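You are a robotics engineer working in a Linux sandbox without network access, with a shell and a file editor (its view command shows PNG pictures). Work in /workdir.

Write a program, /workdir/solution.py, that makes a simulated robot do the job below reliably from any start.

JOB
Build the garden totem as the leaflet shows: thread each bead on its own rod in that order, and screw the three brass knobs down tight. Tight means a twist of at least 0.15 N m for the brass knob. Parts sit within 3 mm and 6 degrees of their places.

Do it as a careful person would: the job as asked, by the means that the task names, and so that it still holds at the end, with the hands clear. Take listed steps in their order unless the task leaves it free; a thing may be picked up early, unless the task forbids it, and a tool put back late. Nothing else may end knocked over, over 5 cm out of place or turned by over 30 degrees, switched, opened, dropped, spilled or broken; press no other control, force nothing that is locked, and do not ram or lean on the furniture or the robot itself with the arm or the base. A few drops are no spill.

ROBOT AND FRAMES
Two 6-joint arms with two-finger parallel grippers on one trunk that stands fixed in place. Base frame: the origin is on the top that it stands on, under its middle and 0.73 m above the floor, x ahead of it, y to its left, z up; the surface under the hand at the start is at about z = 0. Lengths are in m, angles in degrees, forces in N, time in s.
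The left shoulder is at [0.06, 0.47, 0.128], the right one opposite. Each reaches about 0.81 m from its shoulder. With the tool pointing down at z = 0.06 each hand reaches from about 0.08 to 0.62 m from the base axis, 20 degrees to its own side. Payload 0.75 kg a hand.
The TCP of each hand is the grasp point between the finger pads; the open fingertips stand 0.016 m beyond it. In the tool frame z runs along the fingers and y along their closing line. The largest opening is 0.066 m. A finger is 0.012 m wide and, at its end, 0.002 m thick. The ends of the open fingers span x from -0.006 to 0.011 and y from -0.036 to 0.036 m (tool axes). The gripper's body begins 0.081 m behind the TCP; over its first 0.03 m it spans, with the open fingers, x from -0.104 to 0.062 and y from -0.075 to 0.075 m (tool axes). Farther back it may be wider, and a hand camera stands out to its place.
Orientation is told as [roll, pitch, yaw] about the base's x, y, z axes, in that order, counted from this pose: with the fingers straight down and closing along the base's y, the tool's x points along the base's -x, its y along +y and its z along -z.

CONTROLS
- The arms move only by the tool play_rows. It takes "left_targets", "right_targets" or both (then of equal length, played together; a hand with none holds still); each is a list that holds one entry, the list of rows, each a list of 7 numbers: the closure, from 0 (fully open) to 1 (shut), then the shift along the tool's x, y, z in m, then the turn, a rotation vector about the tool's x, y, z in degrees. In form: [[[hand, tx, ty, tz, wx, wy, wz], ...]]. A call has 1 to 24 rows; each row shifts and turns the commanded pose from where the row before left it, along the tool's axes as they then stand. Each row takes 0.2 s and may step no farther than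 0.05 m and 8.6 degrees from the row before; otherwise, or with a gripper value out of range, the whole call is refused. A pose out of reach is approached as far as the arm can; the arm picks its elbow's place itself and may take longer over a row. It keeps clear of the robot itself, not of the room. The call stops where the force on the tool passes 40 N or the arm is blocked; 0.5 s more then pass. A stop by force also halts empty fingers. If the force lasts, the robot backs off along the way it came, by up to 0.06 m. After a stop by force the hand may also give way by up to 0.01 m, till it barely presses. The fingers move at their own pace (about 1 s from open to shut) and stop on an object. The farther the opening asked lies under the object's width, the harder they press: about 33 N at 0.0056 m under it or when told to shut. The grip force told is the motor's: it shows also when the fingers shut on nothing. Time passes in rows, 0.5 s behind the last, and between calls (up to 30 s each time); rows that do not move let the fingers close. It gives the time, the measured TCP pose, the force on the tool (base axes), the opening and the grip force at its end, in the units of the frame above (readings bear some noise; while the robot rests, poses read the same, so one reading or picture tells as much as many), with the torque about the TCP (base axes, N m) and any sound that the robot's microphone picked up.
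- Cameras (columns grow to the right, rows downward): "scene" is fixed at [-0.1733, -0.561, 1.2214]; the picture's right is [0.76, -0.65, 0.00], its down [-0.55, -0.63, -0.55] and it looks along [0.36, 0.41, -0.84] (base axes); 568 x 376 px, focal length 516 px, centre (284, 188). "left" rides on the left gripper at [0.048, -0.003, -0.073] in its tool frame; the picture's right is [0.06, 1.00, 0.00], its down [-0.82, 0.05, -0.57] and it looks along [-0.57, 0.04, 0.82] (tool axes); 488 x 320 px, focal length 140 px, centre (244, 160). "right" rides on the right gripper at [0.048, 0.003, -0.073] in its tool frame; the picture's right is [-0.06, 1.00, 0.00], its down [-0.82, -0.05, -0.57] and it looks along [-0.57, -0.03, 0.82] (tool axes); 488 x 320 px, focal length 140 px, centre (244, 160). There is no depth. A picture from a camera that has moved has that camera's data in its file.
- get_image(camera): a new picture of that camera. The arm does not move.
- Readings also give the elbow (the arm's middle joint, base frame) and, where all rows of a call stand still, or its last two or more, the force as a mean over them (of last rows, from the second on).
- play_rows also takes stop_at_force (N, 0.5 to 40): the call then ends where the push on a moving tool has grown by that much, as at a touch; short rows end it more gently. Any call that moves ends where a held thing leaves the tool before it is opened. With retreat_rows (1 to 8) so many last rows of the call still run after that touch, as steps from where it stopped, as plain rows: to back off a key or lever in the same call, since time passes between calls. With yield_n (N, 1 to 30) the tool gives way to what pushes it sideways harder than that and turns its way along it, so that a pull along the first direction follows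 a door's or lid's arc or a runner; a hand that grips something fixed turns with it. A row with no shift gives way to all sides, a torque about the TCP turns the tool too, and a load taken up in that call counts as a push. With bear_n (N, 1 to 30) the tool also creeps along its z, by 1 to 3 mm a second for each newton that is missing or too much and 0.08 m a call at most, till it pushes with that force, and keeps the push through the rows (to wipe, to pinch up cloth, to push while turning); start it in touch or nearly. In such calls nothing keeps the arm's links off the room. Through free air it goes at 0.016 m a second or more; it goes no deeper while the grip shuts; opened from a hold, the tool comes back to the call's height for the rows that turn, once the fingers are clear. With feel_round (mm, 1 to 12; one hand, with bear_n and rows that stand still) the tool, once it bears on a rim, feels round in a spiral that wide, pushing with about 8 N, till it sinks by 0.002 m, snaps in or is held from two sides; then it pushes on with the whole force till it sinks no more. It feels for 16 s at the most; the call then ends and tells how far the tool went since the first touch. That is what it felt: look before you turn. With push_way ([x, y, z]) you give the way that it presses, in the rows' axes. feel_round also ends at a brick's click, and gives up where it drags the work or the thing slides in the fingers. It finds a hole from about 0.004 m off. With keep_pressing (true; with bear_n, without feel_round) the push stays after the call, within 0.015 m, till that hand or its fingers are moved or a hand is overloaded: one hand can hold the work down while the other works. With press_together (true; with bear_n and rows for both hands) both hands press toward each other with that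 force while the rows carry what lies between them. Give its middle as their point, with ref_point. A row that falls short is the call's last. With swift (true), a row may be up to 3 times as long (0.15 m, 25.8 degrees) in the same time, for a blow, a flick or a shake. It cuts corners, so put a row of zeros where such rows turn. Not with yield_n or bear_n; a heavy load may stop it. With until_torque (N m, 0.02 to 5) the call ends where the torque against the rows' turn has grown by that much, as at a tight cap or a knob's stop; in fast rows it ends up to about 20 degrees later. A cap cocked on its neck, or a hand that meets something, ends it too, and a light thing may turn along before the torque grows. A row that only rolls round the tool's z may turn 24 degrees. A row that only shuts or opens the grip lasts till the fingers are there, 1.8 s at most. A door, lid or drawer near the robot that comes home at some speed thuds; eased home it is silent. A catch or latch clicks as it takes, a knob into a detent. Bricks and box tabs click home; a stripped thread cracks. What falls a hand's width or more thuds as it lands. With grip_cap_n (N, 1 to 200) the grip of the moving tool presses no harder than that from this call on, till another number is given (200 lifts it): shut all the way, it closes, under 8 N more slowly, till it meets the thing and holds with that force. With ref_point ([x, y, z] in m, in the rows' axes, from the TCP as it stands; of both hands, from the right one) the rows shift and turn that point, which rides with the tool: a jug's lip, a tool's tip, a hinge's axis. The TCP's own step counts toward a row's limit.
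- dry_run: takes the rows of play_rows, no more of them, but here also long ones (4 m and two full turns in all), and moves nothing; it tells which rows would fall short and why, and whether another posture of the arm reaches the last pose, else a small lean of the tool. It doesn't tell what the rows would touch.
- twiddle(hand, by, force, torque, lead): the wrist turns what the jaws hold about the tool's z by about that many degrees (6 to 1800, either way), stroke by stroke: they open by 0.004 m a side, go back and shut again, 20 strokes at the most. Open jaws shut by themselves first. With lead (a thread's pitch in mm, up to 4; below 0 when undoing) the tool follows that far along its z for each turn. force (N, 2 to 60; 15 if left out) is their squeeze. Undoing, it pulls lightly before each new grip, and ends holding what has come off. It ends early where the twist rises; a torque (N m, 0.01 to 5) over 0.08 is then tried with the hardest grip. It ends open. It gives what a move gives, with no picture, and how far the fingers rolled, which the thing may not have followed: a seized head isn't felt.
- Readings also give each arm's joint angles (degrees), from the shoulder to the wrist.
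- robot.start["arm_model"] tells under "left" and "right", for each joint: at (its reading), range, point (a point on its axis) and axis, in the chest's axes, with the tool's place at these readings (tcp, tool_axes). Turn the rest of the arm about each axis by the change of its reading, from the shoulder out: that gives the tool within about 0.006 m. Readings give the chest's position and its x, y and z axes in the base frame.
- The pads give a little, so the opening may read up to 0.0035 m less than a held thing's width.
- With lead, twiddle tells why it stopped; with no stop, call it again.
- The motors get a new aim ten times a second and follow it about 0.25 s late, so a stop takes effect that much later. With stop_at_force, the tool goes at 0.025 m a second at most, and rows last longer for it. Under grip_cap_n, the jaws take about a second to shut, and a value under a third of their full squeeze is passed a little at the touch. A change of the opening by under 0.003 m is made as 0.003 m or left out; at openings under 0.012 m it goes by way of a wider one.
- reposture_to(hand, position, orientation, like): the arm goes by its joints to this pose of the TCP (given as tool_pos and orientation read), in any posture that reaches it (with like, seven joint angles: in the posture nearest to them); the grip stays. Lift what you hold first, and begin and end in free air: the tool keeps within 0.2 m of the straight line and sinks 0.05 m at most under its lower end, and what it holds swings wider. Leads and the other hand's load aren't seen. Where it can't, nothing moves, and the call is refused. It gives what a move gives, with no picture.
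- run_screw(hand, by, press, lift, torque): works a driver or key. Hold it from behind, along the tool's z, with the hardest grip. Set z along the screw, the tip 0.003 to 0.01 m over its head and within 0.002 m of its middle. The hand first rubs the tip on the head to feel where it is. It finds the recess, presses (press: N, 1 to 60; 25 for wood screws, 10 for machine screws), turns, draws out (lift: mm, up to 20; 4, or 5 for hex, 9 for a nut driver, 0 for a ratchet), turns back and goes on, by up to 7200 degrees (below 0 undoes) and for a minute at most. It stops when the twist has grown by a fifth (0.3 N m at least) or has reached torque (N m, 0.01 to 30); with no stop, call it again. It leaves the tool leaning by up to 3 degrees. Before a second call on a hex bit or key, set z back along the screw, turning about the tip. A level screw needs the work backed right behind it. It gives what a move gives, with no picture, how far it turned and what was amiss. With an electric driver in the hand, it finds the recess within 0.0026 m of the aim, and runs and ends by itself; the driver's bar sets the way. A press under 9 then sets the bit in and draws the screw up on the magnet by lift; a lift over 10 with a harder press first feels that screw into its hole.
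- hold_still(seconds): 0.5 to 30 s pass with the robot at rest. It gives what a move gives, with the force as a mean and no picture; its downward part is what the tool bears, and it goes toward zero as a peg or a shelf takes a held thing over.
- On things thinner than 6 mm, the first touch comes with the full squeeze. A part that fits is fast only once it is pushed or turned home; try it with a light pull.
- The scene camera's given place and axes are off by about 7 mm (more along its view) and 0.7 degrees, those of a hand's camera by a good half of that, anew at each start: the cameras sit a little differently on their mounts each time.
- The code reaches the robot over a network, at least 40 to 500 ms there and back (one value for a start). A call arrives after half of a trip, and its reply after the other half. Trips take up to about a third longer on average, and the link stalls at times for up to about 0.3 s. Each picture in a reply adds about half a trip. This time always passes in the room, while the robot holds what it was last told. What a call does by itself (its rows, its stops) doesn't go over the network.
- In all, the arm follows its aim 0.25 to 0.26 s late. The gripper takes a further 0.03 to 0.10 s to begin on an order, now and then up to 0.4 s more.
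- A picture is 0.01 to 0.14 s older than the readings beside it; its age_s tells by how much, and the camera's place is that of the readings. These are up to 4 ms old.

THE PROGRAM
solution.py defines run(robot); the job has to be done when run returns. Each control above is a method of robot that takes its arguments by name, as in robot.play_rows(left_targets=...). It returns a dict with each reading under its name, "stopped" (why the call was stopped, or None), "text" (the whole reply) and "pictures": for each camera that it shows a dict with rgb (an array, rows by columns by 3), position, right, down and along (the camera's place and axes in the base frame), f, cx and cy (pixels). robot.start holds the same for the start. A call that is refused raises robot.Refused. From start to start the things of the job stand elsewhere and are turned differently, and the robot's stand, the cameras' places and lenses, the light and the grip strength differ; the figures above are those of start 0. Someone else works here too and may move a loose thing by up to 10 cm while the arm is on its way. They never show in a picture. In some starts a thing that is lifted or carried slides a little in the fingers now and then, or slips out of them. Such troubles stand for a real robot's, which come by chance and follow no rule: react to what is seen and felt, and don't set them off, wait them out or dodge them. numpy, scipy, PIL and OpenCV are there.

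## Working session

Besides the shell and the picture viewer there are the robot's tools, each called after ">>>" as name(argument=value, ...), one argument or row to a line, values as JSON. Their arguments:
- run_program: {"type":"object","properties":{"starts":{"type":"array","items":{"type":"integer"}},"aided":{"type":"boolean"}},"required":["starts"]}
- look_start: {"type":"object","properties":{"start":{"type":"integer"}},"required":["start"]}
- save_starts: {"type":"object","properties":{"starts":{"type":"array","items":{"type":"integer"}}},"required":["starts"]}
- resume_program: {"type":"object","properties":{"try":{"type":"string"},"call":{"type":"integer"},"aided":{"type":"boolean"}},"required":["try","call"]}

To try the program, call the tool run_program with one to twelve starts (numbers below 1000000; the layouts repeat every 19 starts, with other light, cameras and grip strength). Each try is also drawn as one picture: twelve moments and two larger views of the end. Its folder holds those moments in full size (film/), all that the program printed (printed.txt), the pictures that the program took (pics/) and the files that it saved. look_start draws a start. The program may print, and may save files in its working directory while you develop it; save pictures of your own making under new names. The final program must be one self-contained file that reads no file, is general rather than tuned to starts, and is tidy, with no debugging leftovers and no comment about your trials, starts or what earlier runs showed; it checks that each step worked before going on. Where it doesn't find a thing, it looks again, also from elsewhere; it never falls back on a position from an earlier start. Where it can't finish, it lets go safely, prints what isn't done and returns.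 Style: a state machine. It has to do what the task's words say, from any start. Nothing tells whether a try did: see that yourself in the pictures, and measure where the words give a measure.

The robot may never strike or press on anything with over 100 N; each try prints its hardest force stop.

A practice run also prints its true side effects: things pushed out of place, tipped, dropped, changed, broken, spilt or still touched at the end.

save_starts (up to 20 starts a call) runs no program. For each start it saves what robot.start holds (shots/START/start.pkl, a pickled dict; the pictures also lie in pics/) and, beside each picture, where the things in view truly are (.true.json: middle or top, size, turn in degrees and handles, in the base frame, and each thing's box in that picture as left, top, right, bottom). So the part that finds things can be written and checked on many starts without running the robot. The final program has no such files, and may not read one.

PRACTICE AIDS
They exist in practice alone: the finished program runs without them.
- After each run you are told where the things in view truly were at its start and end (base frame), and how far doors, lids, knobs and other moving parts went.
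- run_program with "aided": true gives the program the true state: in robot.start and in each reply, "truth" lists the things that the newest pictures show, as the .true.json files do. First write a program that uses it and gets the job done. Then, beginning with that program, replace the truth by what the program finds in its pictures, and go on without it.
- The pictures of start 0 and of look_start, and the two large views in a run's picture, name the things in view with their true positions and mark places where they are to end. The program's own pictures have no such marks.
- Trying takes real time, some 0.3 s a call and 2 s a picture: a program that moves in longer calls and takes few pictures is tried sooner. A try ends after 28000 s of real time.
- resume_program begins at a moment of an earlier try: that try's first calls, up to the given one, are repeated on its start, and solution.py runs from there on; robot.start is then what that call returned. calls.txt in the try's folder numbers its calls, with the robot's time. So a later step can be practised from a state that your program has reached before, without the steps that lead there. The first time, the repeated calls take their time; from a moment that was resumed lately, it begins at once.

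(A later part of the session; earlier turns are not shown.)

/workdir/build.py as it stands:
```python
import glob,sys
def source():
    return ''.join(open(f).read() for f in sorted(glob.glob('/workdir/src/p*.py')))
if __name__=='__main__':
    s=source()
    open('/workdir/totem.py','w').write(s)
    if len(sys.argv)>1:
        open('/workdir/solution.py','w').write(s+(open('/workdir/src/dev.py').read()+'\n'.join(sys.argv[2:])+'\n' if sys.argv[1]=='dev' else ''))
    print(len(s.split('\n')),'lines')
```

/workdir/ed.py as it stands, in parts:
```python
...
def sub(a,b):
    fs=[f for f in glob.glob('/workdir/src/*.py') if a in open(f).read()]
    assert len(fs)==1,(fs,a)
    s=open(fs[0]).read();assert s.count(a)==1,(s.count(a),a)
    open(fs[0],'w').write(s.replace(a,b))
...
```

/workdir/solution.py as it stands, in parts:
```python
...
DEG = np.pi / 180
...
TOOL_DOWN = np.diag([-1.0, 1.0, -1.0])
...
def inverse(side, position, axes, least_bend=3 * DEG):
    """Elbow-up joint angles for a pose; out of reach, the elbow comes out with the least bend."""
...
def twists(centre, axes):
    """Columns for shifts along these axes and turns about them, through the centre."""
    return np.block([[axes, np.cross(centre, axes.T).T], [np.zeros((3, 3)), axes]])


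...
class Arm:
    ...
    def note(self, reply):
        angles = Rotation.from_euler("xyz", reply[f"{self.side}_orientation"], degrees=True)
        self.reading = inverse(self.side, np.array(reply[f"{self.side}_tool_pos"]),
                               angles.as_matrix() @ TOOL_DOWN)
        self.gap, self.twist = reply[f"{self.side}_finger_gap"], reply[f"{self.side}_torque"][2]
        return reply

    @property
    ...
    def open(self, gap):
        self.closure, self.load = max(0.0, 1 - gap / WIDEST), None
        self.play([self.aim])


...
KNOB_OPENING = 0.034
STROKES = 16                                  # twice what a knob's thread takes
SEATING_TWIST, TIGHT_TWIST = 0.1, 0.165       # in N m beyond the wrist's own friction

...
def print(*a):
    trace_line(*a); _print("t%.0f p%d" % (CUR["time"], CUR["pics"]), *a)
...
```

```bash
cd /workdir && sed -n 157,166p runs/018_start3/calls.txt | tr '\n' ';'; cat > tq.py <<'EOF'
import sys
body=sys.argv[1]
src='''
import numpy as np
from scipy.spatial.transform import Rotation as Ro
def run(robot):
    H=%r
    S={}
    def play(rows,**k):
        r=robot.play_rows(**{H+'_targets':[[list(map(float,x)) for x in rows]]},**k)
        R=Ro.from_euler('xyz',r[H+'_orientation'],degrees=True).as_matrix()@np.diag([-1,1,-1.])
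        S.update(q=r[H+'_joint angles'][6],t=-np.dot(r[H+'_torque'],R[:,2]),tz=r[H+'_torque'][2],gap=r[H+'_finger_gap'],f=r[H+'_gripper_force'],stop=r['stopped'])
        return r
    def show(): print('(%%.1f %%.2f %%.2f %%.1f)'%%(S['q'],S['t'],S['tz'],S['gap']*1000),end=' ')
    def roll(d,step=23,still=0,quiet=False,**k):
        n=int(abs(d)/step-1e-6)+1
        play([[1,0,0,0,0,0,d/n]]*n+[[1,0,0,0,0,0,0]]*still,**k)
        if not quiet: show()
    def regrip(cap,back=0):
        play([[0.5,0,0,0,0,0,0]])
        if back:
            n=int(abs(back)/23)+1; play([[0.5,0,0,0,0,0,-back/n]]*n)
        play([[1,0,0,0,0,0,0]]*2,grip_cap_n=cap);print('\\ngrip',S['f'],end=' ');show()
''' % (sys.argv[2] if len(sys.argv)>2 else 'right')
src+=''.join('    '+l+'\n' for l in body.split('\n'))
open('/workdir/solution.py','w').write(src)
EOF
python tq.py "for _ in range(12): roll(-4,quiet=True)
regrip(25,-60)
for _ in range(40):
    roll(2,still=4)
    if S['t']>0.16: break"
```

```text
157 130.5 s play_rows;158 131.6 s play_rows;159 132.6 s reposture_to;160 134.0 s play_rows;161 135.5 s play_rows;162 138.2 s play_rows;163 140.7 s play_rows;164 143.2 s play_rows;165 145.9 s play_rows;166 148.5 s play_rows;
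```

>>> resume_program(
  try="018_start3",
  call=161,
)

```text
start 3: the program ran to its end; ended at 190 s after 38 calls; force stops 0; side effects: totem knob is still touched; picture: runs/048_start3/film.png
truly, at the start (base frame, m): totem base middle [0.31, 0.015, 0.101], turned -90.0 degrees; disc bead middle [0.35, 0.349, 0.021], turned 90.0 degrees; round bead middle [0.222, -0.265, 0.026], turned 70.0 degrees; tapered bead middle [0.287, -0.238, 0.024], turned 175.0 degrees; disc bead middle [0.506, 0.302, 0.015], turned -99.0 degrees; barrel bead middle [0.187, 0.27, 0.015], turned 90.0 degrees; barrel bead middle [0.26, 0.267, 0.025], turned 90.0 degrees; disc bead middle [0.423, 0.027, 0.021], turned -132.0 degrees; round bead middle [0.26, -0.155, 0.026], turned 90.0 degrees; tapered bead middle [0.259, 0.333, 0.024], turned 46.0 degrees; disc bead middle [0.426, -0.275, 0.021], turned 57.0 degrees; round bead middle [0.34, -0.361, 0.026], turned 179.0 degrees; round bead middle [0.35, 0.267, 0.026], turned 90.0 degrees; disc bead middle [0.412, 0.256, 0.021], turned 0.0 degrees; tapered bead middle [0.395, -0.382, 0.014], turned 2.0 degrees; barrel bead middle [0.341, -0.165, 0.025], turned -146.0 degrees
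truly, at the end (base frame, m): totem base middle [0.312, 0.016, 0.101], turned -90.0 degrees; disc bead middle [0.35, 0.349, 0.021], turned 90.0 degrees; round bead middle [0.222, -0.265, 0.026], turned 70.0 degrees; tapered bead middle [0.287, -0.238, 0.024], turned 175.0 degrees; disc bead middle [0.506, 0.302, 0.014], turned -99.0 degrees; barrel bead middle [0.187, 0.27, 0.015], turned 90.0 degrees; barrel bead middle [0.26, 0.267, 0.025], turned 90.0 degrees; disc bead middle [0.423, 0.027, 0.021], turned -132.0 degrees; round bead middle [0.26, -0.155, 0.026], turned 90.0 degrees; tapered bead middle [0.259, 0.333, 0.024], turned 46.0 degrees; round bead middle [0.35, 0.267, 0.026], turned 90.0 degrees; disc bead middle [0.412, 0.256, 0.021], turned 0.0 degrees; tapered bead middle [0.395, -0.382, 0.014], turned 2.0 degrees; barrel bead middle [0.341, -0.165, 0.025], turned -146.0 degrees; tapered bead middle [0.44, 0.185, 0.024], turned 90.0 degrees; brass knob middle [0.517, 0.011, 0.012], turned 160.0 degrees

grip 22.7 (-112.0 0.01 0.01 24.1) (-110.3 0.05 0.05 24.1) (-108.1 0.03 0.03 24.1) (-106.1 0.03 0.03 24.1) (-103.9 -0.03 -0.03 24.1) (-102.3 0.07 0.07 24.1) (-100.1 0.02 0.02 24.1) (-98.1 0.03 0.03 24.1) (-96.4 0.03 0.03 24.1) (-94.0 0.04 0.04 24.1) (-92.3 0.03 0.03 24.1) (-90.3 0.03 0.03 24.1) (-87.9 0.03 0.03 24.1) (-86.2 0.05 0.05 24.1) (-84.2 0.05 0.05 24.1) (-82.2 0.04 0.04 24.1) (-80.0 0.05 0.05 24.1) (-78.2 0.07 0.07 24.1) (-76.0 0.08 0.08 24.1) (-74.3 0.13 0.13 24.1) (-72.4 0.05 0.05 24.1) (-70.6 0.14 0.14 24.1) (-68.6 0.13 0.13 24.1) (-66.7 0.18 0.18 24.1)
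```

```bash
cd /workdir && python tq.py "def measure():
    regrip(200); q0=S['q']; out=[]
    for i in range(22):
        roll(-2,still=3,quiet=True); out.append((S['q']-q0,S['t']))
        if i>4 and max(abs(t) for _,t in out[-3:])<0.06: break
    print('\\nUNDO',' '.join('%.0f:%.2f'%(-a,-t) for a,t in out))
def loosen():
    roll(-70,quiet=True); regrip(25,S['q']+140)
def stroke(): roll(200,13,until_torque=0.1)
roll(-48,4,quiet=True); regrip(25,-60)
print('V1')
for _ in range(20): roll(3,still=2)
measure(); loosen(); print('V2'); stroke()
measure(); loosen(); print('V3'); stroke(); regrip(25)
for _ in range(7): roll(3)
measure(); loosen(); print('V4'); stroke(); regrip(25); roll(22,still=2)
measure(); loosen(); print('V5'); stroke(); regrip(25)
for _ in range(3): roll(9,still=2)
measure()"
```

```text
(no output)
```

>>> resume_program(
  try="018_start3",
  call=161,
)

```text
start 3: the program ran to its end; ended at 353 s after 150 calls; force stops 0; side effects: totem knob is still touched; picture: runs/049_start3/film.png
truly, at the start (base frame, m): totem base middle [0.31, 0.015, 0.101], turned -90.0 degrees; disc bead middle [0.35, 0.349, 0.021], turned 90.0 degrees; round bead middle [0.222, -0.265, 0.026], turned 70.0 degrees; tapered bead middle [0.287, -0.238, 0.024], turned 175.0 degrees; disc bead middle [0.506, 0.302, 0.015], turned -99.0 degrees; barrel bead middle [0.187, 0.27, 0.015], turned 90.0 degrees; barrel bead middle [0.26, 0.267, 0.025], turned 90.0 degrees; disc bead middle [0.423, 0.027, 0.021], turned -132.0 degrees; round bead middle [0.26, -0.155, 0.026], turned 90.0 degrees; tapered bead middle [0.259, 0.333, 0.024], turned 46.0 degrees; disc bead middle [0.426, -0.275, 0.021], turned 57.0 degrees; round bead middle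 [0.34, -0.361, 0.026], turned 179.0 degrees; round bead middle [0.35, 0.267, 0.026], turned 90.0 degrees; disc bead middle [0.412, 0.256, 0.021], turned 0.0 degrees; tapered bead middle [0.395, -0.382, 0.014], turned 2.0 degrees; barrel bead middle [0.341, -0.165, 0.025], turned -146.0 degrees
truly, at the end (base frame, m): totem base middle [0.312, 0.016, 0.101], turned -90.0 degrees; disc bead middle [0.35, 0.349, 0.021], turned 90.0 degrees; round bead middle [0.222, -0.265, 0.026], turned 70.0 degrees; tapered bead middle [0.287, -0.238, 0.024], turned 175.0 degrees; disc bead middle [0.507, 0.302, 0.014], turned -99.0 degrees; barrel bead middle [0.187, 0.27, 0.015], turned 90.0 degrees; barrel bead middle [0.26, 0.267, 0.025], turned 90.0 degrees; disc bead middle [0.423, 0.027, 0.021], turned -132.0 degrees; round bead middle [0.26, -0.155, 0.026], turned 90.0 degrees; tapered bead middle [0.259, 0.333, 0.024], turned 46.0 degrees; round bead middle [0.35, 0.267, 0.026], turned 90.0 degrees; disc bead middle [0.412, 0.256, 0.021], turned 0.0 degrees; tapered bead middle [0.395, -0.382, 0.014], turned 2.0 degrees; barrel bead middle [0.341, -0.165, 0.025], turned -146.0 degrees; tapered bead middle [0.44, 0.185, 0.024], turned 90.0 degrees; brass knob middle [0.517, 0.011, 0.012], turned 160.0 degrees

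grip 22.9 (-111.9 0.01 0.01 24.1) V1
(-109.3 0.03 0.03 24.1) (-106.3 0.01 0.01 24.1) (-103.5 0.06 0.06 24.1) (-100.1 0.01 0.01 24.1) (-97.5 0.04 0.04 24.1) (-94.4 0.03 0.03 24.1) (-91.2 -0.02 -0.02 24.1) (-88.3 0.01 0.01 24.1) (-85.2 0.05 0.05 24.1) (-82.4 0.05 0.05 24.1) (-79.3 0.06 0.06 24.1) (-76.3 0.12 0.12 24.1) (-73.4 0.16 0.16 24.1) (-70.7 0.12 0.12 24.1) (-67.8 0.15 0.15 24.1) (-64.8 0.16 0.16 24.1) (-61.8 0.19 0.19 24.1) (-58.8 0.20 0.20 24.1) (-55.8 0.20 0.20 24.1) (-52.8 0.21 0.21 24.1) 
grip 33.2 (-52.0 0.04 0.04 23.8) 
UNDO 0:0.20 3:0.20 4:0.21 7:0.19 9:0.18 11:0.16 13:0.16 15:0.11 17:0.17 19:0.11 21:0.12 24:0.09 25:0.07 27:0.04 29:0.07 31:0.05 34:0.04 35:0.03

grip 22.2 (-140.7 0.06 0.06 24.1) V2
(-39.7 -0.22 -0.22 24.1) 
grip 32.9 (-41.0 0.01 0.01 23.8) 
UNDO 1:0.20 3:0.20 5:0.11 7:0.13 9:0.11 11:0.10 14:0.12 16:0.08 18:0.09 19:0.09 22:0.02 24:0.03 26:0.04

grip 22.9 (-140.5 0.02 0.02 24.1) V3
(-46.9 -0.12 -0.12 24.1) 
grip 22.5 (-47.9 0.01 0.01 24.1) (-45.9 0.14 0.14 24.1) (-43.2 0.12 0.12 24.1) (-40.0 0.21 0.21 24.1) (-37.4 0.21 0.21 24.1) (-34.1 0.22 0.22 24.1) (-31.1 0.24 0.24 24.1) (-27.9 0.20 0.20 23.8) 
grip 32.7 (-27.0 0.00 0.00 23.8) 
UNDO 1:0.20 3:0.20 5:0.25 7:0.21 9:0.18 11:0.21 13:0.16 15:0.17 17:0.15 19:0.09 21:0.11 23:0.09 26:0.05 27:0.08 30:0.04 32:0.04 34:0.01

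grip 22.6 (-140.6 0.01 0.01 24.1) V4
(-44.6 -0.12 -0.12 24.1) 
grip 22.2 (-46.0 -0.00 0.00 24.1) (-25.2 0.21 0.21 23.8) 
grip 33.2 (-24.0 -0.03 -0.03 23.8) 
UNDO 1:0.22 3:0.25 5:0.22 7:0.20 9:0.15 11:0.19 13:0.18 15:0.17 17:0.11 19:0.16 21:0.09 24:0.05 26:0.03 28:-0.01

grip 21.9 (-140.7 0.05 0.05 24.1) V5
(-51.7 -0.15 -0.15 24.1) 
grip 23.0 (-52.3 0.03 0.03 24.1) (-44.1 0.18 0.18 24.1) (-35.3 0.20 0.20 24.1) (-26.2 0.23 0.23 23.8) 
grip 32.7 (-25.7 0.14 0.14 23.8) 
UNDO 1:0.23 3:0.19 4:0.23 7:0.24 9:0.21 11:0.18 13:0.19 15:0.16 17:0.15 19:0.13 21:0.05 23:0.08 25:0.07 27:0.07 29:0.05 31:0.06 34:0.04
```

```bash
cd /workdir && grep -h END runs/03[67]*/printed.txt runs/04[67]*/printed.txt; python tq.py "def measure():
    regrip(200); q0=S['q']; out=[]
    for i in range(22):
        roll(-2,still=2,quiet=True); out.append((S['q']-q0,S['t']))
        if i>4 and max(abs(t) for _,t in out[-3:])<0.06: break
    print('\\nUNDO',' '.join('%.0f:%.2f'%(-a,-t) for a,t in out))
def loosen(cap):
    roll(-10,quiet=True); regrip(cap,S['q']+140)
roll(-40,4,quiet=True); regrip(12,-20)
for cap in (17,200,200):
    for _ in range(14): roll(4,still=2)
    measure(); loosen(cap)
for _ in range(3):
    for _ in range(3): roll(10,still=2)
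    regrip(200,-20)
measure()" | head; sed -i 's/(%.1f %.2f %.2f %.1f)/(%.0f %.2f)/; s/(S\[.q.\],S\[.t.\],S\[.tz.\],S\[.gap.\]\*1000)/(S["q"],S["t"])/' solution.py; grep -n "def show" solution.py
```

```text
t1884 p196 END t1884 c966 p196 cpu80 {0, 1, 2} [6, 7, 6] grip 32.7
t2927 p241 END t2927 c1159 p241 cpu136 {1, 2} [5, 7, 6] grip 29.8
t2657 p239 END t2657 c1171 p239 cpu120 {0, 1} [6, 7, 5] grip 33.6
t1891 p172 END t1891 c937 p172 cpu94 {0, 1, 2} [6, 7, 6] grip 28.7
t2172 p227 END t2172 c1049 p227 cpu80 {0, 1, 2} [6, 7, 6] grip 33.6
t1893 p178 END t1893 c923 p178 cpu70 {0, 1, 2} [6, 7, 6] grip 24.9
12:    def show(): print('(%.0f %.2f)'%(S["q"],S["t"]),end=' ')
```

>>> resume_program(
  try="018_start3",
  call=161,
)

```text
start 3: the program ran to its end; ended at 325 s after 144 calls; force stops 0; side effects: totem knob is still touched; picture: runs/050_start3/film.png
truly, at the start (base frame, m): totem base middle [0.31, 0.015, 0.101], turned -90.0 degrees; disc bead middle [0.35, 0.349, 0.021], turned 90.0 degrees; round bead middle [0.222, -0.265, 0.026], turned 70.0 degrees; tapered bead middle [0.287, -0.238, 0.024], turned 175.0 degrees; disc bead middle [0.506, 0.302, 0.015], turned -99.0 degrees; barrel bead middle [0.187, 0.27, 0.015], turned 90.0 degrees; barrel bead middle [0.26, 0.267, 0.025], turned 90.0 degrees; disc bead middle [0.423, 0.027, 0.021], turned -132.0 degrees; round bead middle [0.26, -0.155, 0.026], turned 90.0 degrees; tapered bead middle [0.259, 0.333, 0.024], turned 46.0 degrees; disc bead middle [0.426, -0.275, 0.021], turned 57.0 degrees; round bead middle [0.34, -0.361, 0.026], turned 179.0 degrees; round bead middle [0.35, 0.267, 0.026], turned 90.0 degrees; disc bead middle [0.412, 0.256, 0.021], turned 0.0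 degrees; tapered bead middle [0.395, -0.382, 0.014], turned 2.0 degrees; barrel bead middle [0.341, -0.165, 0.025], turned -146.0 degrees
truly, at the end (base frame, m): totem base middle [0.311, 0.015, 0.101], turned -90.0 degrees; disc bead middle [0.35, 0.349, 0.021], turned 90.0 degrees; round bead middle [0.222, -0.265, 0.026], turned 70.0 degrees; tapered bead middle [0.287, -0.238, 0.024], turned 175.0 degrees; disc bead middle [0.507, 0.302, 0.014], turned -99.0 degrees; barrel bead middle [0.187, 0.27, 0.015], turned 90.0 degrees; barrel bead middle [0.26, 0.267, 0.025], turned 90.0 degrees; disc bead middle [0.423, 0.027, 0.021], turned -132.0 degrees; round bead middle [0.26, -0.155, 0.026], turned 90.0 degrees; tapered bead middle [0.259, 0.333, 0.024], turned 46.0 degrees; round bead middle [0.35, 0.267, 0.026], turned 90.0 degrees; disc bead middle [0.412, 0.256, 0.021], turned 0.0 degrees; tapered bead middle [0.395, -0.382, 0.014], turned 2.0 degrees; barrel bead middle [0.341, -0.165, 0.025], turned -146.0 degrees; tapered bead middle [0.44, 0.185, 0.024], turned 90.0 degrees; brass knob middle [0.517, 0.011, 0.012], turned 160.0 degrees

grip 10.1 (-144 -0.04) (-140 -0.03) (-136 0.03) (-132 0.05) (-128 0.01) (-124 0.03) (-120 0.08) (-116 0.05) (-112 0.08) (-108 0.09) (-105 0.12) (-101 0.13) (-97 0.06) (-92 0.09) (-89 0.06) 
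grip 33.0 (-88 -0.05) 
UNDO 1:0.11 3:0.09 5:0.12 7:0.06 9:0.08 12:0.08 14:0.03 16:0.05 17:-0.01

grip 16.4 (-140 -0.06) (-137 0.04) (-133 -0.00) (-129 0.01) (-125 0.03) (-121 0.05) (-117 0.09) (-114 0.10) (-110 0.09) (-105 0.13) (-101 0.16) (-98 0.16) (-94 0.20) (-90 0.14) (-86 0.12) 
grip 33.2 (-85 0.04) 
UNDO 1:0.06 3:0.19 5:0.17 7:0.21 9:0.18 11:0.19 13:0.14 15:0.12 17:0.09 19:0.10 21:0.09 24:0.05 25:0.07 28:0.09 30:0.03 32:0.04 33:0.09 36:0.00 37:0.08 40:0.03 41:0.10 43:0.07

grip 33.3 (-140 0.02) (-137 0.03) (-133 0.02) (-129 0.02) (-125 0.04) (-121 0.04) (-117 0.02) (-113 0.08) (-109 0.07) (-105 0.07) (-102 0.13) (-98 0.14) (-94 0.21) (-90 0.19) (-86 0.19) 
grip 32.9 (-85 0.09) 
UNDO 1:0.14 3:0.19 5:0.13 7:0.13 9:0.11 12:0.09 13:0.13 16:0.07 17:0.06 19:0.07 21:0.06 24:0.04 25:0.05

grip 33.2 (-141 0.01) (-131 0.02) (-122 0.05) (-112 0.12) 
grip 32.7 (-91 0.07) (-82 0.21) (-72 0.27) (-62 0.18) 
grip 33.3 (-41 0.07) (-32 0.19) (-22 0.31) (-12 0.28) 
grip 33.0 (9 0.03) 
grip 32.9 (9 -0.01) 
UNDO 1:0.24 3:0.17 5:0.23 7:0.23 9:0.19 11:0.17 13:0.16 15:0.14 17:0.14 19:0.13 22:0.09 23:0.12 25:0.07 28:0.04 30:0.03 31:0.04
```

```bash
cd /workdir && cat ed.py && python - <<'EOF'
from ed import *
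sub('''        angles = Rotation.from_euler("xyz", reply[f"{self.side}_orientation"], degrees=True)
        self.reading = inverse(self.side, np.array(reply[f"{self.side}_tool_pos"]),
                               angles.as_matrix() @ TOOL_DOWN)
        self.gap, self.twist = reply[f"{self.side}_finger_gap"], reply[f"{self.side}_torque"][2]
''','''        angles = Rotation.from_euler("xyz", reply[f"{self.side}_orientation"], degrees=True)
        axes = angles.as_matrix() @ TOOL_DOWN
        self.reading = inverse(self.side, np.array(reply[f"{self.side}_tool_pos"]), axes)
        self.gap = reply[f"{self.side}_finger_gap"]
        self.twist = -axes[:, 2] @ reply[f"{self.side}_torque"]
''')
sub('''        for _ in range(7):
            arm.roll(3 * DEG)
            twists.append(arm.twist - np.median(self.idle_twists[arm.side]))
        arm.open(KNOB_OPENING)
        twist = np.convolve(twists, np.ones(3) / 3, "valid").max()
''','''        for _ in range(6):
            arm.roll(5 * DEG)
            twists.append(arm.twist)
        arm.open(KNOB_OPENING)
        twist = np.mean(twists[2:]) - np.median(self.idle_twists[arm.side])
''')
sub("SEATING_TWIST, TIGHT_TWIST = 0.1, 0.165       #","SEATING_TWIST, TIGHT_TWIST = 0.1, 0.16        #")
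sub("STROKES = 16                                  # twice what a knob's thread takes","STROKES = 20                                  # over twice what a knob's thread takes")
EOF
python build.py dev; python -c "import ast;ast.parse(open('solution.py').read())"
```

```text
import glob
def sub(a,b):
    fs=[f for f in glob.glob('/workdir/src/*.py') if a in open(f).read()]
    assert len(fs)==1,(fs,a)
    s=open(fs[0]).read();assert s.count(a)==1,(s.count(a),a)
    open(fs[0],'w').write(s.replace(a,b))
def block(start,end,new):
    fs=[f for f in glob.glob('/workdir/src/p*.py') if start in open(f).read()]
    assert len(fs)==1,(fs,start)
    s=open(fs[0]).read();assert s.count(start)==1;i=s.index(start);j=s.index(end,i+1) if end else len(s)
    open(fs[0],'w').write(s[:i]+new+s[j:])
2086 lines
```

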